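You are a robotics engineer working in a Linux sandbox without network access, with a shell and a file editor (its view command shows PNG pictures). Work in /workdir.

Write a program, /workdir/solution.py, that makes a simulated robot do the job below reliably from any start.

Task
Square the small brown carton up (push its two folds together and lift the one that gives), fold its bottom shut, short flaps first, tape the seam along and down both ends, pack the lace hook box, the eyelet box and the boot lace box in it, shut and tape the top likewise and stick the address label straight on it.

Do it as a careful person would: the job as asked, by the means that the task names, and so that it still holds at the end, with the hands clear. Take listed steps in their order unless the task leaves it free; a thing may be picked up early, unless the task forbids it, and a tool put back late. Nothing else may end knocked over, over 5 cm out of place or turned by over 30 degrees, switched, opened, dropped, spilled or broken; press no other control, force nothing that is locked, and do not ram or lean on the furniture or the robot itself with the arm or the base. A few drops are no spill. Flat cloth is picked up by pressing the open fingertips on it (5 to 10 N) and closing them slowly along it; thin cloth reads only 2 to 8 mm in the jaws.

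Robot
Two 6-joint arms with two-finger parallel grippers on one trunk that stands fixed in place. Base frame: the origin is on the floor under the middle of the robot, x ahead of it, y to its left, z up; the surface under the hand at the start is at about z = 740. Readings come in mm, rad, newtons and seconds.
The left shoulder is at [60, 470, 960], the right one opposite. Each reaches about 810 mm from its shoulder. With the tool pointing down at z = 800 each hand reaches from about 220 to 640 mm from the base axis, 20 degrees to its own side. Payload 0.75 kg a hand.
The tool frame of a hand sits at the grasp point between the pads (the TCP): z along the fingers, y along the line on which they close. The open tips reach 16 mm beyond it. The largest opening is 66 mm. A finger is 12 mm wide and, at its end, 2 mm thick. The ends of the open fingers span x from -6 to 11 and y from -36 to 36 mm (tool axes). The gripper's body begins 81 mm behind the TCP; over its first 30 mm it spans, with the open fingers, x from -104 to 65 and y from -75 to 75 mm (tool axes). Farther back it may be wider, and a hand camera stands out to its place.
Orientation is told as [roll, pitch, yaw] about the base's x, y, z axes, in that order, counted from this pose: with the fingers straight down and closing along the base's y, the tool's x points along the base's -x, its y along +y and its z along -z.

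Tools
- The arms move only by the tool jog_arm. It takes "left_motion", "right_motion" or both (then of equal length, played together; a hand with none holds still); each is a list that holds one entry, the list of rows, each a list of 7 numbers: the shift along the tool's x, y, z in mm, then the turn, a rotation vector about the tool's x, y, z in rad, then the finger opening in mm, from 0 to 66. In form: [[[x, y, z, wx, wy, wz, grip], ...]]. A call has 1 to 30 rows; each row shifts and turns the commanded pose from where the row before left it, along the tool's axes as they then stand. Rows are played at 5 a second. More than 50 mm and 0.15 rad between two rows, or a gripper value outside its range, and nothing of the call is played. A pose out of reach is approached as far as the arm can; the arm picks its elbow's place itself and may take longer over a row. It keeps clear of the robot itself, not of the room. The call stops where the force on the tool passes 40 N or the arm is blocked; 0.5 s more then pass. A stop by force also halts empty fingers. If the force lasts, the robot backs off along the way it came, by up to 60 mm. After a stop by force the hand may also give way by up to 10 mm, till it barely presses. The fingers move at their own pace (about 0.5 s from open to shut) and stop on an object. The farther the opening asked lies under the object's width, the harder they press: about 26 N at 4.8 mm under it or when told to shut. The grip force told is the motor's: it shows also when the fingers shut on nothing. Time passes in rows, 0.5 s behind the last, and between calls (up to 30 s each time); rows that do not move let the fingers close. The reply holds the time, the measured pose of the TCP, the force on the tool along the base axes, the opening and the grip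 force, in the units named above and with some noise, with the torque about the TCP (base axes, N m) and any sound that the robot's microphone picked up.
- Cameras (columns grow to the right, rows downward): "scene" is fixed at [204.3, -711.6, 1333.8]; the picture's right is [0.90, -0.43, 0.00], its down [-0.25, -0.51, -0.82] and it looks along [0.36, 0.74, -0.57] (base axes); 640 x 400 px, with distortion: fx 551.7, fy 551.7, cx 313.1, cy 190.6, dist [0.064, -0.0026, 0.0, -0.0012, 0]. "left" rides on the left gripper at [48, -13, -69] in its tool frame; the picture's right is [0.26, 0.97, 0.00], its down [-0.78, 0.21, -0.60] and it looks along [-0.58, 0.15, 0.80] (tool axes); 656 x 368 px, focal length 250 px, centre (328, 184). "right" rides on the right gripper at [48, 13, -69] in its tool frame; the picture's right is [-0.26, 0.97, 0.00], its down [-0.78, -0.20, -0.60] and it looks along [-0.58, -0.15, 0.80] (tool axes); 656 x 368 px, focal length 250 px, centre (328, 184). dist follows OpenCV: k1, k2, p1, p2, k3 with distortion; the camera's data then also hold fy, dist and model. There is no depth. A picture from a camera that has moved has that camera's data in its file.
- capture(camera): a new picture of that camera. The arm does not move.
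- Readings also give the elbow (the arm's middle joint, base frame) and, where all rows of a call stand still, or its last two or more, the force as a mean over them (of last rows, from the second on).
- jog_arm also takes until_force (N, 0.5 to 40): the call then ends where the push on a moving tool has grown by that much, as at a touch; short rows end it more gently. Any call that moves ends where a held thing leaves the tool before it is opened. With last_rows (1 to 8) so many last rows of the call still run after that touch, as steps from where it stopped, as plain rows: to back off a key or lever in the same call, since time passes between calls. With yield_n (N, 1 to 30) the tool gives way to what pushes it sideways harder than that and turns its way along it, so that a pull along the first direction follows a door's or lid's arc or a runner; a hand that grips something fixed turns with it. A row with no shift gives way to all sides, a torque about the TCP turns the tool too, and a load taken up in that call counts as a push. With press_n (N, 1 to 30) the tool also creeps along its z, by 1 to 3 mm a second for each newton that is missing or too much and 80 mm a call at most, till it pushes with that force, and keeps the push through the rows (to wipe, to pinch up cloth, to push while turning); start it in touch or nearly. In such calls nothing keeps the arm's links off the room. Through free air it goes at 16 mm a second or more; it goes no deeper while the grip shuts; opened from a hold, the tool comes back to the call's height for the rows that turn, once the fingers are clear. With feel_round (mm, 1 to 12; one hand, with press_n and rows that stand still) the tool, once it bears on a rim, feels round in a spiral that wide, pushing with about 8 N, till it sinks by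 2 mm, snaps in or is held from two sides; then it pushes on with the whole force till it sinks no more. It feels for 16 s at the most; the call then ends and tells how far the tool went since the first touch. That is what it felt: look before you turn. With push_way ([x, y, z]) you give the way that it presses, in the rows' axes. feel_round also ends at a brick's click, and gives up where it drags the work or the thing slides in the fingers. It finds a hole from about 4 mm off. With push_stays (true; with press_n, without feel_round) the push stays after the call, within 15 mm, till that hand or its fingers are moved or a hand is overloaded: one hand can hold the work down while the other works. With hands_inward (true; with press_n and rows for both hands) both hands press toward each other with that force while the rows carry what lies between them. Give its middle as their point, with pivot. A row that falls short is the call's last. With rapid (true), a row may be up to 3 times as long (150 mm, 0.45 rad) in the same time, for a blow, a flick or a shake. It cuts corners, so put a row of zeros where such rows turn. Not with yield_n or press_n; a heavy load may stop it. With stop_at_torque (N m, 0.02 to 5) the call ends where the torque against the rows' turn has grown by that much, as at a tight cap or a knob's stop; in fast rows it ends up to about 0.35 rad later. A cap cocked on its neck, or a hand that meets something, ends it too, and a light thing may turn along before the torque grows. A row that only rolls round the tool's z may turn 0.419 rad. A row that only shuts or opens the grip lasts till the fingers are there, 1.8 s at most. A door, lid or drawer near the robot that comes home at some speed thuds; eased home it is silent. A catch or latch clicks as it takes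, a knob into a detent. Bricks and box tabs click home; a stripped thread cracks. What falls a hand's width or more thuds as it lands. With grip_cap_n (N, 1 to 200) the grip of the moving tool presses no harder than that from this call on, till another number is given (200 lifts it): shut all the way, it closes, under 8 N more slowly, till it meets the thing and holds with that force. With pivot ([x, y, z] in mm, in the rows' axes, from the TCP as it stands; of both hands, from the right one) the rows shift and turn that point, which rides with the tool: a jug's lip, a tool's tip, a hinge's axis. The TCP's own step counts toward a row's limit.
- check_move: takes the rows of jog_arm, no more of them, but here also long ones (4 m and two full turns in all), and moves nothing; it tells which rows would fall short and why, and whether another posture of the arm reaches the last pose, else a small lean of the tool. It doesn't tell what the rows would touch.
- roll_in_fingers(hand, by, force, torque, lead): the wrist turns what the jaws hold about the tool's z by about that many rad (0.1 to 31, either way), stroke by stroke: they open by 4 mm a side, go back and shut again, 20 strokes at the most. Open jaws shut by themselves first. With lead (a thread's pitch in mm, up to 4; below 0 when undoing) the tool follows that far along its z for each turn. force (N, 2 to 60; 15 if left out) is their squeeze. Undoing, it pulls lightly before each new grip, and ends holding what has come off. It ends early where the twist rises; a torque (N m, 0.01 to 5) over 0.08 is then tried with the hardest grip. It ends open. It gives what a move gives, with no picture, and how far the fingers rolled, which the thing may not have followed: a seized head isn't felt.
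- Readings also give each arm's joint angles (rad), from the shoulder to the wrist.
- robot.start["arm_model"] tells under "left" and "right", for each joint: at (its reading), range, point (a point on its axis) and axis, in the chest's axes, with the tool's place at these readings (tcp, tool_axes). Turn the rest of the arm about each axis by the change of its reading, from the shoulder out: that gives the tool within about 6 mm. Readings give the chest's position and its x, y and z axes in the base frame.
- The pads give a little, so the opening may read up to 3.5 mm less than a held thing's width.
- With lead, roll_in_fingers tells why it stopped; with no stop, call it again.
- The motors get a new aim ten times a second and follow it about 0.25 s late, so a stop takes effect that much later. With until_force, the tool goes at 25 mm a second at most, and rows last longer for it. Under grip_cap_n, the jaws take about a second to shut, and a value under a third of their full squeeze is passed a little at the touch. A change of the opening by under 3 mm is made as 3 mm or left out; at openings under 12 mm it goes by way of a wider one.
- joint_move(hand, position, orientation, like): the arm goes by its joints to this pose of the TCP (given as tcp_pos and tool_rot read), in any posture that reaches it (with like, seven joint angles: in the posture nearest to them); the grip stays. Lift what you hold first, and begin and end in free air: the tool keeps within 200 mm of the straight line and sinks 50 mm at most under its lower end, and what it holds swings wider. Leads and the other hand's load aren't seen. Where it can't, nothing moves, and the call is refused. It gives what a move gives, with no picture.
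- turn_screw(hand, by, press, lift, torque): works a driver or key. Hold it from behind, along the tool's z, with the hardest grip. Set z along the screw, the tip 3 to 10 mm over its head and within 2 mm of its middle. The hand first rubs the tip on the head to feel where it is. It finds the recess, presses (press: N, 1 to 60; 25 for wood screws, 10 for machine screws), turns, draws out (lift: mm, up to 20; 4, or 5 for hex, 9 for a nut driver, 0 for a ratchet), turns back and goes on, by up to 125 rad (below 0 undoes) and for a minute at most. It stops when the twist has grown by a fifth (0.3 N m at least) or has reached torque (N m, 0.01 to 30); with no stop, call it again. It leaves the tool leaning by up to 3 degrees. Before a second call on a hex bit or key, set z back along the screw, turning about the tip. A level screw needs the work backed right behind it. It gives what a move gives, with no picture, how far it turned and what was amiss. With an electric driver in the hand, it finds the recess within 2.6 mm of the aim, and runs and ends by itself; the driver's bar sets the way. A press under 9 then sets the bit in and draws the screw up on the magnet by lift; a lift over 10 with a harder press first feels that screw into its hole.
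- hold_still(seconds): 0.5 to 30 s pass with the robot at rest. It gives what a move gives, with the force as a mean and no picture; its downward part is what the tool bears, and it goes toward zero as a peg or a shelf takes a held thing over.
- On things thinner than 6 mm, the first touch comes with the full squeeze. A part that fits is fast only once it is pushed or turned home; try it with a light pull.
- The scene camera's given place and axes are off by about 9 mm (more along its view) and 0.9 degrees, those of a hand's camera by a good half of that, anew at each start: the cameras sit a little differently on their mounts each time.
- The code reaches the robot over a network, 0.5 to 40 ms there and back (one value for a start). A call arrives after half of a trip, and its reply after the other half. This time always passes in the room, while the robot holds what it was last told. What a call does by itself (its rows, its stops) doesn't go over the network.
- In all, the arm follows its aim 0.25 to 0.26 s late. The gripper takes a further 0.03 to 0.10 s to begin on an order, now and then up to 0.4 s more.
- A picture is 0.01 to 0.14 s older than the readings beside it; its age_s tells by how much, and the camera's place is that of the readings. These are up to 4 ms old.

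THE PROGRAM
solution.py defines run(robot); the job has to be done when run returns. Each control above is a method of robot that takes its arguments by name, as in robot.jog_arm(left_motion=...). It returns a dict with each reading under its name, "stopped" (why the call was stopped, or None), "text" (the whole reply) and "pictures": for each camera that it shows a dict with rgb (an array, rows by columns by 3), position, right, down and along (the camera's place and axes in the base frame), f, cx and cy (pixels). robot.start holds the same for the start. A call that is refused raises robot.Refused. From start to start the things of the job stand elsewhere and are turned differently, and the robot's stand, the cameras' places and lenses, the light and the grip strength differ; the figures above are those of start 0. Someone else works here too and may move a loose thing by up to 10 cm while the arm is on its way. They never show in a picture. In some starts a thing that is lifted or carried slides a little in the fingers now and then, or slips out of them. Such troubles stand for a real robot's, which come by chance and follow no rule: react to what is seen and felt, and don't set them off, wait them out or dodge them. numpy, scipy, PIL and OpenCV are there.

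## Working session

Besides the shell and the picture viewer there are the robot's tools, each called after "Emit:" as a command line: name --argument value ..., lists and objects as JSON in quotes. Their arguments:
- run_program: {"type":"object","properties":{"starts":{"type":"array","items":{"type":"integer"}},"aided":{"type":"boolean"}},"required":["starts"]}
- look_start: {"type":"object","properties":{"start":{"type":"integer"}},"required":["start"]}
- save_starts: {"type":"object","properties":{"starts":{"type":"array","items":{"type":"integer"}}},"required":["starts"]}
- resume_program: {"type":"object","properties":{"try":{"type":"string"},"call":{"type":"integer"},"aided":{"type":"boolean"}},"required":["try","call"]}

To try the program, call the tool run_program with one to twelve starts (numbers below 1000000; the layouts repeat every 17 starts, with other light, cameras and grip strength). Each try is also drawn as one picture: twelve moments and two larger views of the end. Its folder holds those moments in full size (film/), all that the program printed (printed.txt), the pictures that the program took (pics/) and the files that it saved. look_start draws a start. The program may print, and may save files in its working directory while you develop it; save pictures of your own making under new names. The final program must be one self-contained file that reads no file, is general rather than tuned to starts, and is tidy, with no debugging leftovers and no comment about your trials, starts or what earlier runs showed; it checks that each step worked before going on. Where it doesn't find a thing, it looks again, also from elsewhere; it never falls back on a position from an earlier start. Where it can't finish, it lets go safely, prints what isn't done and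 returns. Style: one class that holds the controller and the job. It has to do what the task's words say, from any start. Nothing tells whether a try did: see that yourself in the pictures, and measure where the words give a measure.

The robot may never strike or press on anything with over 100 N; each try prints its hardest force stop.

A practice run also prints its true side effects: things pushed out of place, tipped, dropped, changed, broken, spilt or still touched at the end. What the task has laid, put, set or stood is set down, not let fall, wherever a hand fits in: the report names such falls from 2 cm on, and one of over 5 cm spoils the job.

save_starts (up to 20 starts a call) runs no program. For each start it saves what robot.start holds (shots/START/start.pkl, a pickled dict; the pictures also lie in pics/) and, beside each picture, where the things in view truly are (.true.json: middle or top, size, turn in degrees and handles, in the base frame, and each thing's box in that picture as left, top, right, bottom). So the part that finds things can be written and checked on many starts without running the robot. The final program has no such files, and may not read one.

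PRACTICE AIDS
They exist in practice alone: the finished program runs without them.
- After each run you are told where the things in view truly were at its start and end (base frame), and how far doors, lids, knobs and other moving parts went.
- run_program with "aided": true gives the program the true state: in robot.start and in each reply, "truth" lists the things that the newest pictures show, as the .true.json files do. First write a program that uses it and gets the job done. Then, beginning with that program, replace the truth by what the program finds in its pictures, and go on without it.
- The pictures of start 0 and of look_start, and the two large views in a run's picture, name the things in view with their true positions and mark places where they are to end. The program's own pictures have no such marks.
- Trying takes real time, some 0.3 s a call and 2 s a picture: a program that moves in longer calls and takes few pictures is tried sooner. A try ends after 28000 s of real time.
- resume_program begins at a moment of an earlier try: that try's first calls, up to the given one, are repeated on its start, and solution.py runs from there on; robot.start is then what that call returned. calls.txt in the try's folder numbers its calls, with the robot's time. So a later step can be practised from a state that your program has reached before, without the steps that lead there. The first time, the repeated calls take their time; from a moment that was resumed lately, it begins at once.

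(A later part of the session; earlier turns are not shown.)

```bash
cd /workdir; wc -l src/*.py dev/harness.py dev/j3.py; cat src/10_head.py src/20_motion.py
```

```text
   309 src/10_head.py
   329 src/20_motion.py
   211 src/30_vision.py
   131 src/40_survey.py
   219 src/50_square.py
   315 src/60_shut.py
   182 src/70_pack.py
    56 src/80_job.py
     4 src/90_run.py
   125 dev/harness.py
    18 dev/j3.py
  1899 total
"""Square up, shut, tape, fill and label the small brown carton.

Lengths are in mm and forces in N. Joint angles are in rad, all other angles in degrees. A pose is a tuple
(position, axes) or (position, axes, force that the tool is to exert), in the base frame.
"""
from contextlib import contextmanager, suppress
from functools import partial
from itertools import product
from types import SimpleNamespace as Record

import cv2
import numpy as np
from scipy.ndimage import map_coordinates
from scipy.optimize import least_squares
from scipy.spatial.transform import Rotation

X, Y, Z = np.eye(3)
TABLE = 740.0

# The arms: shoulder, upper arm, forearm and hand, with six joints each.
SIDE = {'left': -1, 'right': 1}
UPPER_ARM, ELBOW_OFFSET, FOREARM, HAND = np.hypot(300, 60), np.arctan2(60, 300), 300.0, 200.0
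JOINT_LOW = np.array([-3.054, -1.815, 0.035, -3.054, -1.8326, -3.054])
JOINT_HIGH = np.array([3.054, 1.2217, 3.1067, 3.054, 2.199, 3.054])
JOINT_STEP = np.array([0.08, 0.08, 0.08, 0.13, 0.13, 0.14])
STIFFNESS = np.array([280, 240, 350, 55, 120, 14.0])  # N m per rad
FRICTION = np.array([3.3, 9, 8, 4.4, 5, 3.4]) / 1000  # rad by which a moving joint trails
SAG = np.array([0, 2.8, 1.4, 8, 2.5, 0]) / 1000  # rad per N m of the arm's own weight
DOWN = np.diag([-1.0, 1, -1])
FINGERTIP = np.array([3, 0, 17.0])

# Spheres (x, y, z, radius) in tool axes that cover a finger and the rest of the hand.
FINGER_SPHERES = np.array([[3, 2, 12, 6], [2, 4, 0, 9], [1, 6, -15, 13], [0, 6, -32, 19], [0, 6, -52, 25]], float)
HAND_SPHERES = np.array([[0, y, -85, 21] for y in (-58, -30, 0, 30, 58)] + [
    [54, 12, -82, 16], [54, -12, -82, 16], [32, 0, -98, 19], [-55, 0, -118, 25], [-92, 8, -119, 29],
    [-92, -8, -119, 29], [-10, 0, -120, 35], [-10, 0, -157, 35]], float)

# Places (middle, half size) that the arms keep out of: table, own base and mast, leaflet and wall.
ROOM = [((400, 0, TABLE - 200), (900, 1500, 200)), ((-40, 0, 650), (200, 900, 192)), ((-200, 0, 1200), (220, 200, 600)),
        ((820, -190, 900), (200, 230, 200)), ((920, 0, 1000), (200, 1500, 600))]

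# Colours as (log red/green, log blue/green), counted from those of the green mat.
COLOURS = {'mat': [(0, 0)], 'card': [(0.42, -0.175)], 'white': [(0.21, 0.16)], 'red': [(1.15, 0.03)],
           'amber': [(0.54, -0.45), (0.66, -0.75)], 'yellow': [(0.44, -1.15), (0.42, -0.75)], 'green': [(-0.32, -0.36)],
           'blue': [(-0.12, 0.58)], 'cloth': [(0.85, -0.3)]}

# The carton's half length, half width and half height between its creases, its flaps and its card.
LONG, SHORT, HIGH, FLAP, CARD = 100.0, 70.0, 50.5, 70.0, 3.5
GOODS = {'lace hook box': ('blue', (80, 50, 35)), 'eyelet box': ('yellow', (70, 50, 32)),
         'boot lace box': ('green', (115, 44, 30))}
# Where the carton is best worked on (x, y, yaw), and how far it may be placed off that.
FOLDING_SPOT, BOTTOM_SPOT, TOP_SPOT, TURNED_YAW = (350, -185, 92), (366, -183, 34), (362, -180, 52), 25
SHIFTS = sorted(product(range(-150, 151, 15), repeat=2), key=lambda shift: np.hypot(*shift))
BOARD, LABEL, FEEDER = (140, 250, 9), (114, 76, 0.4), (118, 120, 75)

# Where the goods go in the carton (see by_carton), their lean on the way in, and the grasp's dip and offset.
STOWAGE = {'lace hook box': Record(along=-32, across=17, depth=94.5, lean=10, grasp=(66, 20)),
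           'eyelet box': Record(along=33, across=19, depth=94.5, lean=-10, grasp=(66, 18)),
           'boot lace box': Record(along=0, across=0, depth=60.5, lean=0, grasp=(76, 22))}
LABEL_GRASPS = list(product((40, 30, 48, 0, 15), (20, 28), (90, -90)))

# How a short flap is creased: the opening, and the leading fingertip's place inside and above the flap's crease.
CREASING = [(12, -34, 53), (21, 4, 56), (36, 26, 49), (51, 42, 35), (66, 52, 17), (66, 53, -31)]

# Ways to set the hands at the lying carton, in order of liking.
STOPS = list(product((0, 15, -15, 30, -30, 45, -45), (46, 54), (90, -90)))
ROLLS = [(90,), (-90,)]
RAISINGS = [(heading, dip, early) for heading, dip in product((0, 20, -20, 35), (12, 20, 27)) for early in (0.3, 0.8)]

# The tape gun in its own axes: x from handle to nose, z along the axle of the roll.
GUN_ROLL, GUN_ROLLER, GUN_GRIP = np.array([33.5, 7, 0]), np.array([141.5, -50.5, 0]), np.array([-71, -17.5, -3])
GUN_WEIGHT, GUN_DROOP = 4.9, 5.5
FAR_PITCHES, NEAR_PITCHES = (84, 82, 80, 78), (42, 45, 47)
WALL = LONG + CARD + 12  # from the carton's middle to the roller's axle, with the roller on an end wall


# ---------------------------------------------------------------------------------------------------- geometry

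def unit(v):
    return np.asarray(v, float) / np.linalg.norm(v)


def level(azimuth):
    """The level direction at this angle from x."""
    return np.array([np.cos(np.radians(azimuth)), np.sin(np.radians(azimuth)), 0])


def bearing(v):
    return np.degrees(np.arctan2(v[1], v[0]))


def wrap(angle, period=360):
    return (angle + period / 2) % period - period / 2


def blend(a, b, angle):
    """The direction a, turned by the angle toward b."""
    return a * np.cos(np.radians(angle)) + b * np.sin(np.radians(angle))


def spin(axis, rad):
    """Rotations about base axis 0, 1 or 2, for one angle or an array of them."""
    i, j = (axis + 1) % 3, (axis + 2) % 3
    m = np.zeros(np.shape(rad) + (3, 3))
    m[..., axis, axis] = 1
    m[..., i, i] = m[..., j, j] = np.cos(rad)
    m[..., j, i], m[..., i, j] = np.sin(rad), -np.sin(rad)
    return m


def turn(vector):
    """The rotation with this rotation vector."""
    return Rotation.from_rotvec(np.radians(vector)).as_matrix()


def yawed(angle):
    return spin(2, np.radians(angle))


def rotvec(axes):
    return Rotation.from_matrix(axes).as_rotvec()


def frame(z, x):
    """Tool axes with this z, and with x as near to the given direction as can be."""
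    y = unit(np.cross(z, x))
    return np.c_[np.cross(y, unit(z)), y, unit(z)]


def pointing(azimuth, dip, roll=0):
    """Tool axes that point this way and this far under level; at roll 0 the hand's camera is underneath."""
    return yawed(azimuth) @ spin(1, np.radians(dip - 90)) @ DOWN @ yawed(roll)


def tip_at(point, axes, tip=FINGERTIP):
    """The pose that puts a point of the tool at a point of the room."""
    return point - axes @ tip, axes


def shifted(pose, by):
    return (pose[0] + by, *pose[1:])


def relative(place, pose):
    """A pose, told in the axes of a place."""
    return place[1].T @ (pose[0] - place[0]), place[1].T @ pose[1]


def absolute(place, pose):
    """A pose that is told in the axes of a place, told in the base frame."""
    return place[0] + place[1] @ pose[0], place[1] @ pose[1]


def between(a, b, step=25, twist=7):
    """Poses on the straight way from a to b, without a."""
    w = rotvec(b[1] @ a[1].T)
    n = int(max(np.linalg.norm(b[0] - a[0]) / step, np.degrees(np.linalg.norm(w)) / twist)) + 1
    return divide(a, b, n)


def divide(a, b, n):
    t = np.arange(1, n + 1)[:, None] / n
    return list(zip(a[0] + (b[0] - a[0]) * t, Rotation.from_rotvec(rotvec(b[1] @ a[1].T) * t).as_matrix() @ a[1]))


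# -------------------------------------------------------------------------------------------------- kinematics

def other(hand):
    return 'left' if hand == 'right' else 'right'


def shoulder(hand):
    return np.array([60, -470.0 * SIDE[hand], 960])


def chain(hand, q):
    """Where the links are at joint angles q (one set or many)."""
    s, q = SIDE[hand], np.asarray(q).T
    waist = spin(2, s * q[0])
    fore = waist @ spin(1, q[1] + q[2])
    rolled = fore @ spin(2, s * q[3])
    axes = rolled @ spin(1, q[4]) @ spin(2, s * q[5])
    elbow = shoulder(hand) + UPPER_ARM * (waist @ spin(1, q[1] + ELBOW_OFFSET))[..., 2]
    wrist = elbow + FOREARM * fore[..., 2]
    hinges = [s * waist[..., 2], waist[..., 1], waist[..., 1], s * fore[..., 2], rolled[..., 1], s * axes[..., 2]]
    return Record(tcp=wrist + HAND * axes[..., 2], axes=axes, elbow=elbow, wrist=wrist, hinges=np.array(hinges))


def forward(hand, q):
    links = chain(hand, q)
    return links.tcp, links.axes


def jacobian(hand, q, point=None):
    """How each joint shifts a point that rides on the tool, and turns the tool."""
    links = chain(hand, q)
    pivots = np.array([shoulder(hand)] * 2 + [links.elbow] + [links.wrist] * 3)
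    return np.c_[np.cross(links.hinges, (links.tcp if point is None else point) - pivots), links.hinges].T


def inverse(hand, poses, bend):
    """Joint angles along the poses, with the wrist bent to this side (1 or -1); NaN where they are too far."""
    s, axes = SIDE[hand], np.array([pose[1] for pose in poses])
    d = np.array([pose[0] for pose in poses]) - HAND * axes[..., 2] - shoulder(hand)
    cosine = ((d ** 2).sum(1) - UPPER_ARM ** 2 - FOREARM ** 2) / (2 * UPPER_ARM * FOREARM)
    elbow = np.arccos(np.where(np.abs(cosine) <= 1, cosine, np.nan))
    waist = np.arctan2(d[:, 1], d[:, 0])
    upper = (np.arctan2(np.hypot(d[:, 0], d[:, 1]), d[:, 2])
             - np.arctan2(FOREARM * np.sin(elbow), UPPER_ARM + FOREARM * np.cos(elbow)))
    m = (spin(2, waist) @ spin(1, upper + elbow)).transpose(0, 2, 1) @ axes
    first = np.unwrap(np.arctan2(bend * m[:, 1, 2], bend * m[:, 0, 2]))
    last = np.unwrap(np.arctan2(bend * m[:, 2, 1], -bend * m[:, 2, 0]))
    return np.c_[s * waist, upper - ELBOW_OFFSET, elbow + ELBOW_OFFSET, s * first,
                 bend * np.arccos(np.clip(m[:, 2, 2], -1, 1)), s * last]


def joint_line(a, b):
    """Small joint steps from a to b."""
    return np.linspace(a, b, int(np.abs((b - a) / JOINT_STEP).max()) + 2)[1:]


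def give(hand, q, sense, loads):
    """How far beyond q to aim the soft joints, for friction in this sense, weight, and loads (point, force)."""
    links = chain(hand, q)

    def torque(point, force):
        return jacobian(hand, q, point)[:3].T @ force / 1000

    weight = torque(links.wrist + links.axes @ [-15, 0, 90], 9 * Z)
    weight[:3] += torque((links.elbow + links.wrist) / 2, 9 * Z)[:3]
    weight[:2] += torque((links.elbow + shoulder(hand)) / 2, 8 * Z)[:2]
    friction = FRICTION + [0, 0.0013 * abs(weight[1]), 0, 0, 0, 0]
    load = sum(torque(links.tcp + links.axes @ point, force) for point, force in loads)
    return sense * friction + weight * SAG + load / STIFFNESS


# ------------------------------------------------------------------------- shapes: lists of convex sets of points

CORNERS = np.array(list(product((0, 1), repeat=3)), float)


def brick(low, high):
    return low + CORNERS * np.subtract(high, low)


def block(size, shift=0):
    """A box that stands on the origin, or this far along x from it."""
    return brick((shift - size[0] / 2, -size[1] / 2, 0), (shift + size[0] / 2, size[1] / 2, size[2]))


def drum(middle, radius, low, high):
    return np.array([middle + radius * level(a) + Z * z for a in range(0, 360, 15) for z in (low, high)])


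def placed(parts, origin, axes):
    return [origin + part @ axes.T for part in parts]


def dots(parts):
    """Points spread over the edges and faces of the parts."""
    points = np.vstack([(part[:, None] * t + part * (1 - t)).reshape(-1, 3) for part in parts for t in (0.25, 0.5)])
    return points[np.unique(np.round(points / 12) @ [1e6, 1e3, 1], return_index=True)[1]]


def gaps(points, boxes):
    """The distance from each point to the nearest box (middles, half sizes, axes); below 0 inside one."""
    middles, halves, axes = boxes
    beyond = np.abs(points[..., None, :, :] @ axes - middles[:, None] @ axes) - halves[:, None]
    return (np.linalg.norm(np.maximum(beyond, 0), axis=-1) + np.minimum(beyond.max(-1), 0)).min(-2)


def tube(skew, upper, lower):
    """The carton about its middle, long sides along x; flaps are listed from the -y side, anticlockwise."""
    corners = [X * LONG * a + level(skew) * SHORT * b for a, b in ((-1, -1), (1, -1), (1, 1), (-1, 1), (-1, -1))]
    parts = []
    for i, (a, b) in enumerate(zip(corners, corners[1:])):
        along, high = unit(b - a), HIGH - CARD * (i % 2)
        out = np.cross(along, Z)
        parts.append(a - Z * high + CORNERS @ [b - a, out * CARD, Z * 2 * high])
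        for up, angle in ((Z, min(upper[i], 90)), (-Z, lower[i])):
            edges = [b - a - 3 * along, blend(up, -out, angle) * FLAP, blend(out, up, angle) * CARD]
            parts.append(a + 1.5 * along + up * high + CORNERS @ edges)
    return parts


def lying_carton(at):
    """at: x, y and yaw of the wall on the table, and the angle to which the carton is open."""
    angle = np.clip(at[3], 0, 135)
    middle = np.r_[at[:2], TABLE + CARD] + blend(level(at[2]), Z, angle) * SHORT
    return placed(tube(angle, [0] * 4, [0] * 4), middle, yawed(at[2]) @ np.c_[X, Z, -Y])


def upturned_carton(at):
    """at: x, y, yaw, the angle of the corners, and the angles of the four flaps on top; it stands on the others."""
    return placed(tube(at[3], at[4:8], [0] * 4), np.r_[at[:2], TABLE + FLAP + HIGH], yawed(at[2]))


def upright_carton(at):
    return placed(tube(at[3], at[4:8], [90] * 4), np.r_[at[:2], TABLE + CARD + HIGH - 1], yawed(at[2]))


def resting(parts):
    """The shape of a rigid thing that stands level; at: x, y, yaw, z."""
    return lambda at: placed(parts, np.r_[at[:2], at[3]], yawed(at[2]))


GUN_GRASP = GUN_GRIP, pointing(0, 35 - GUN_DROOP)
GUN_BODY = [brick((-153.5, -27.5, -16), (-26, -10, 14)), drum(GUN_ROLL, 52.5, -24, 24),
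            brick((-40, -63, -29), (153, 0, 27))]


class Slipped(RuntimeError):
    """What the fingers held has left them."""


class CartonPacker:
    """The controller of both arms, the cameras, and the job."""

    def __init__(self, robot):
        self.robot, self.reply, self.heard = robot, robot.start, ''
        self.random = np.random.default_rng(0)
        self.things, self.mat_colour = {}, {}
        self.nominal = {}
        self.mount = {camera: np.zeros(6) for camera in ('scene', *SIDE)}
        self.arm = {hand: Record(offset=np.zeros(6), grip=66.0, tip=FINGERTIP, held=None, loads=[],
                                 spheres=np.zeros((0, 4))) for hand in SIDE}
        for hand in SIDE:
            self.resync(hand)

    # ------------------------------------------------------------------------------------------------ readings

    def call(self, control, **arguments):
        self.reply = getattr(self.robot, control)(**arguments)
        self.heard += ' '.join(line for line in self.reply['text'].split('\n') if 'heard' in line)
        return self.reply

    def read_pose(self, hand):
        axes = Rotation.from_euler('xyz', self.reply[hand + '_tool_rot']).as_matrix() @ DOWN
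        return np.array(self.reply[hand + '_tcp_pos']), axes

    def read_joints(self, hand, pose=None):
        """The joint readings, sharpened by the tool's pose, which is told more finely."""
< truncated lines 356-387 >
...rm.adrift = self.read_pose(hand), self.joints(hand), True
        arm.sense, arm.bias, arm.push = np.zeros(6), np.zeros(6), np.zeros(3)

    def order(self, hand, q):
        """Take q as the arm's goal, and give the joint angles to command for it."""
        arm = self.arm[hand]
        arm.sense, arm.goal = np.clip(arm.sense + (q - arm.goal) / 0.004, -1, 1), q
        return q - arm.offset + arm.bias + give(hand, q, arm.sense, [(arm.tip, arm.push)] + arm.loads)

    def anchor(self, hand, q):
        """Go to q by an absolute move, after which the commanded pose is known exactly."""
        arm = self.arm[hand]
        arm.bias = np.zeros(6)
        command = self.order(hand, q)
        arm.command, arm.adrift = forward(hand, command), False
        try:
            self.call('joint_move', hand=hand, position=arm.command[0].tolist(), like=np.insert(command, 2, 0).tolist(),
                      orientation=Rotation.from_matrix(arm.command[1] @ DOWN).as_euler('xyz').tolist())
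        except self.robot.Refused:
            self.resync(hand)

    def follow(self, paths, pushes=None):
        """Play equally long joint paths, with the force that each tool is to exert at each step."""
        rows = {hand: [] for hand in paths}
        for i in range(len(next(iter(paths.values())))):
            ends = {}
            for hand, path in paths.items():
                if pushes:
                    self.arm[hand].push = pushes[hand][i]
                ends[hand] = forward(hand, self.order(hand, path[i]))
            count = max(len(between(self.arm[hand].command, end, 48, 8.3)) for hand, end in ends.items())
            for hand, end in ends.items():
                arm = self.arm[hand]
                for p, axes in divide(arm.command, end, count):
                    back = arm.command[1].T
                    rows[hand].append(np.r_[back @ (p - arm.command[0]), rotvec(back @ axes), arm.grip].tolist())
                    arm.command = p, axes
        for first in range(0, len(rows[hand]), 30):
            reply = self.call('jog_arm', **{hand + '_motion': [rows[hand][first:first + 30]] for hand in rows})
            if reply['stopped'] or 'out of reach' in reply['text']:
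                for hand in SIDE if 'measured one' in reply['text'] else rows:
                    self.resync(hand)
                cause = reply['stopped'] or 'out of reach'
                raise (Slipped if 'left the tool' in cause else RuntimeError)(f'the move was stopped ({cause})')

    def play(self, **poses):
        """Pass through equally long lists of poses."""
        paths = {}
        for hand, way in poses.items():
            now = self.arm[hand].goal
            paths[hand] = path = inverse(hand, way, np.sign(now[4]))
            if not (self.reserve(hand, path).min() > 0 and np.abs(np.diff([now, *path], axis=0)).max() < 0.9):
                raise RuntimeError(f'the {hand} arm cannot reach its place')
        self.follow(paths, {hand: [pose[2] if len(pose) > 2 else np.zeros(3) for pose in way]
                            for hand, way in poses.items()})

    def move(self, step=25, rows=1, **targets):
        """Go straight to the poses, by at most this step a row, and change the push evenly on the way."""
        count = max(rows, *(len(between(self.aim(hand), pose, step)) for hand, pose in targets.items()))
        ways = {}
        for hand, pose in targets.items():
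            pushes = np.linspace(self.arm[hand].push, pose[2] if len(pose) > 2 else np.zeros(3), count + 1)[1:]
            ways[hand] = [(*at, push) for at, push in zip(divide(self.aim(hand), pose, count), pushes)]
        self.play(**ways)

    def nudge(self, hand, by, step=25):
        self.move(step, **{hand: shifted(self.aim(hand), by)})

    def settle(self, *hands, within=1.5):
        """In free air: trim the command till the joints are at their goal."""
        for _ in range(3):
            errors = {hand: self.arm[hand].goal - self.joints(hand) for hand in hands}
            off = [hand for hand in hands if np.linalg.norm(self.miss(hand)) > within or np.abs(errors[hand]).max() > 0.012]
            if not off:
                return
            for hand in off:
                arm, error = self.arm[hand], errors[hand]
                large = np.abs(error) > within / 1000
                arm.bias = np.clip(arm.bias + 0.8 * error * large, -0.05, 0.05)
                arm.sense = np.where(large, arm.sense + 0.7 * (np.sign(error) - arm.sense), arm.sense)
            self.follow({hand: [self.arm[hand].goal] for hand in off})

    def set_down(self, hand, rest, above=20):
        """From this far above a pose, lower the hand till its load stands, or a little below the pose."""
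        self.move(15, **{hand: shifted(rest, above * Z)})
        self.settle(hand)
        for height in range(above - 8, -6, -4):
            self.move(4, **{hand: shifted(rest, height * Z)})
            if self.miss(hand)[2] > 5:
                return self.move(4, **{hand: shifted(rest, (height + 3) * Z)})

    def fingers(self, hand, opening):
        """Open or shut the fingers, and give the width at which they end."""
        self.arm[hand].grip = float(opening)
        with suppress(Slipped):
            self.follow({hand: [self.arm[hand].goal] * 4})
        return self.width(hand)

    def wait(self, seconds):
        return self.call('hold_still', seconds=seconds)

    # ------------------------------------------------------------------------------------------------ planning

    def spheres(self, hand, path, opening):
        """Middles and radii of spheres that cover the arm (the first ten), its hand and its load along a path."""
        links = chain(hand, path)
        finger = FINGER_SPHERES + [0, opening / 2, 0, 0]
        local = np.vstack([finger, finger * [1, -1, 1, 1], HAND_SPHERES, self.arm[hand].spheres])
        upper = [shoulder(hand) + (links.elbow - shoulder(hand)) * t for t in (0, 0.33, 0.66, 1)]
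        fore = [links.elbow + (links.wrist - links.elbow) * t for t in (0.2, 0.4, 0.55, 0.7, 0.85, 1)]
        carried = links.tcp[:, None] + local[:, :3] @ links.axes.transpose(0, 2, 1)
        return np.concatenate([np.stack(upper + fore, 1), carried], 1), np.r_[62, [42] * 3, [35] * 6, local[:, 3]]

    def obstacles(self, ignore=()):
        """Upright boxes (middles, half sizes, axes) round the room's fixtures and the parts of all known things."""
        boxes = [(middle, half, np.eye(3)) for middle, half in ROOM['table' in ignore:]]
        for name, thing in self.things.items():
            if name not in ignore:
                axes = yawed(thing.at[2])
                for part in (thing.bulk or thing.shape)(thing.at):
                    low, high = (part @ axes).min(0), (part @ axes).max(0)
                    boxes.append((axes @ (low + high) / 2, (high - low) / 2, axes))
        arms = {hand: self.spheres(hand, arm.goal[None], arm.grip) for hand, arm in self.arm.items()
                if hand not in ignore}
        return Record(boxes=[np.array(column) for column in zip(*boxes)], arms=arms)

    def reserve(self, hand, path):
        """At each step of a path, by how much the joint that is nearest to a limit could still turn."""
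        readings = path - self.arm[hand].offset
        return np.minimum(readings - JOINT_LOW, JOINT_HIGH - readings).min(1)

    def room(self, hand, path, obstacles, opening=None):
        """The clearance at each step of a joint path; nearness to a joint's limit counts as want of room."""
        points, radii = self.spheres(hand, path, self.arm[hand].grip if opening is None else opening)
        rooms = [(gaps(points[:, 2:], obstacles.boxes) - radii[2:]).min(1)]

        def apart(a, a_radii, b, b_radii):
            return (np.linalg.norm(a[:, :, None] - b[:, None], axis=3) - a_radii[:, None] - b_radii).min((1, 2))

        rooms += [apart(points, radii, *arm) for name, arm in obstacles.arms.items() if name != hand]
        rooms.append(apart(points[:, 10:], radii[10:], points[:, :7], radii[:7]))
        rooms.append(300 * self.reserve(hand, path) - 8)
        stretch = np.linalg.norm(points[:, 9] - shoulder(hand), axis=1)
        rooms += [stretch - 125, 2 * (602 - stretch)]
        return np.nan_to_num(np.min(rooms, 0), nan=-1000)

    def leeway(self, parts, *ignore, fixtures=True):
        """How far the parts keep from all things but those named, the room's fixtures and the table's edge."""
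        points, boxes = dots(parts), self.obstacles((*ignore, *SIDE)).boxes
        room = gaps(points, [column[1 if fixtures else len(ROOM):] for column in boxes]).min()
        return min(room, points[:, 0].min() - 185) if fixtures else room

    @contextmanager
    def supposing(self, name, at):
        """Plan as if a thing were at another place."""
        thing = self.things[name]
        before, thing.at = thing.at, at
        try:
            yield
        finally:
            thing.at = before

    def choose(self, hand, options, ignore=(), opening=None, enough=12):
        """Of (choice, poses) in order of liking, the first that has room all along, else the roomiest.

        Gives the choice, the joint angles for its first pose, and its least room.
        """
        obstacles, best = self.obstacles(ignore), Record(room=-np.inf, choice=None)
        for choice, poses in options:
            way = poses[:1] + [pose for a, b in zip(poses, poses[1:]) for pose in between(a, b)]
            paths = [inverse(hand, way, bend) for bend in (1, -1)]
            for path in sorted(paths, key=lambda path: np.abs(path[:, [3, 5]]).max(0).sum()):
                if self.reserve(hand, path).min() > 0:
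                    room = min(self.room(hand, path, obstacles, opening).min(), 200 * np.abs(path[:, 4]).min() - 25)
                    if room > best.room + 2:
                        best = Record(choice=choice, start=path[0], end=path[-1], room=room)
                    if best.room >= enough:
                        return best
        return best

    def prepare(self, hand, options, ignore=(), opening=None, enough=12):
        """Choose among the options and go to the first pose of the chosen one."""
        best = self.choose(hand, options, ignore, opening, enough)
        if best.room < -3:
            raise RuntimeError(f'there is no room for the {hand} hand')
        self.travel(hand, best.start, opening)
        return best.choice

    def route(self, hand, goal, opening, first=0, margin=18):
        """A joint path to the goal that keeps clear of everything: straight, or by way of random detours."""
        start, obstacles = self.arm[hand].goal, self.obstacles()
        ends = self.room(hand, np.array([start, goal]), obstacles, opening)
        found = []
        for attempt in range(first, 900):
            if found and (attempt == 1 or attempt > 60):
                break
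            vias = self.detour(hand, start, goal, attempt)
            path = np.vstack([joint_line(a, b) for a, b in zip([start] + vias, vias + [goal])])
            if (found and len(path) >= len(found[-1])) or (first and not vias):
                continue
            steps = np.arange(len(path))
            need = np.minimum(margin - attempt / 70, np.minimum(ends[0] + steps, ends[1] + steps[::-1]) - 1)
            if (self.room(hand, path, obstacles, opening) >= need).all():
                found.append(path)
        if not found:
            raise RuntimeError(f'there is no free way for the {hand} arm')
        return found[-1]

    def detour(self, hand, start, goal, attempt):
        """Via points for a route: none at first, then above its ends and off its middle, ever farther."""
        if attempt == 0:
            return []
        scale, vias = min(1.0, 0.3 + attempt / 200), []
        for q in (start, goal):
            lift = (Z + self.random.normal(0, 0.4, 3)) * self.random.uniform(0, 220) * scale
            vias.append(inverse(hand, [shifted(forward(hand, q), lift)], np.sign(q[4]))[0])
        middle = (vias[0] + vias[1]) / 2 + scale * self.random.normal([0, -0.3, 0, 0, 0, 0], [0.3, 0.4, 0.4, 1, 1, 1])
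        return [via for via in (vias[0], middle, vias[1]) if self.random.random() < 0.6 and np.isfinite(via).all()]

    def travel(self, hand, goal, opening=None):
        """Go to these joint angles round all that is in the way, and set the fingers meanwhile."""
        arm = self.arm[hand]
        for attempt in range(4):
            path = self.route(hand, goal, max(arm.grip, opening or 0), attempt)
            if arm.adrift and self.room(hand, arm.goal[None], self.obstacles())[0] > 15:
                self.anchor(hand, path[0])
            arm.grip = arm.grip if opening is None else float(opening)
            arm.bias, arm.push = np.zeros(6), np.zeros(3)
            try:
                self.sweep(hand, np.vstack([path, goal]))
            except RuntimeError as trouble:
                if 'out of reach' not in str(trouble):
                    raise
            if np.abs(self.joints(hand) - goal).max() < 0.2 and not (attempt == 0 and arm.adrift):
                return
            self.resync(hand)
        raise RuntimeError(f'the {hand} arm did not get to its place')

    def sweep(self, hand, path):
        """Follow a joint path; where the wrist is nearly straight, rows are ambiguous, so go by the joints there."""
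        straight = np.abs(np.r_[self.arm[hand].goal[4], path[:, 4]] - self.arm[hand].offset[4]) < 0.25
        straight = straight[1:] | straight[:-1]
        for part in np.split(np.arange(len(path)), np.flatnonzero(np.diff(straight)) + 1):
            if straight[part[0]]:
                for i in part[::-5][::-1]:
                    self.anchor(hand, path[i])
            else:
                self.follow({hand: path[part]})

    def withdraw(self, hand, distance=110):
        """Draw the hand away from what it is at, by the roomiest straight way."""
        pose, obstacles, bend = self.aim(hand), self.obstacles(), np.sign(self.arm[hand].goal[4])
        ways = [divide(pose, shifted(pose, distance * unit(up * Z - back * pose[1][:, 2])), 6)
                for up, back in ((1, 0), (1, 1), (0, 1))]
        rooms = [np.minimum(self.room(hand, inverse(hand, way, bend), obstacles), 20).sum() for way in ways]
        self.play(**{hand: ways[np.argmax(rooms)]})

    def park(self, hand):
        """Take a hand out of the way, high up on its own side and out of the scene camera's line of sight."""
        spots = np.array([[waist, lean, elbow, 0, 1.2, 0] for waist in (0, -0.4, -0.8)
                          for lean, elbow in ((-0.45, 1.9), (-1.0, 2.4))])
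        sight = np.linspace(self.nominal['scene'][0], (400, -150, 820), 20)
        off_sight = np.linalg.norm(self.spheres(hand, spots, 66)[0][:, 3:, None] - sight, axis=3).min((1, 2))
        merit = np.minimum(off_sight, 170) + 10 * np.minimum(self.room(hand, spots, self.obstacles()), 30)
        self.travel(hand, spots[merit.argmax()])
```

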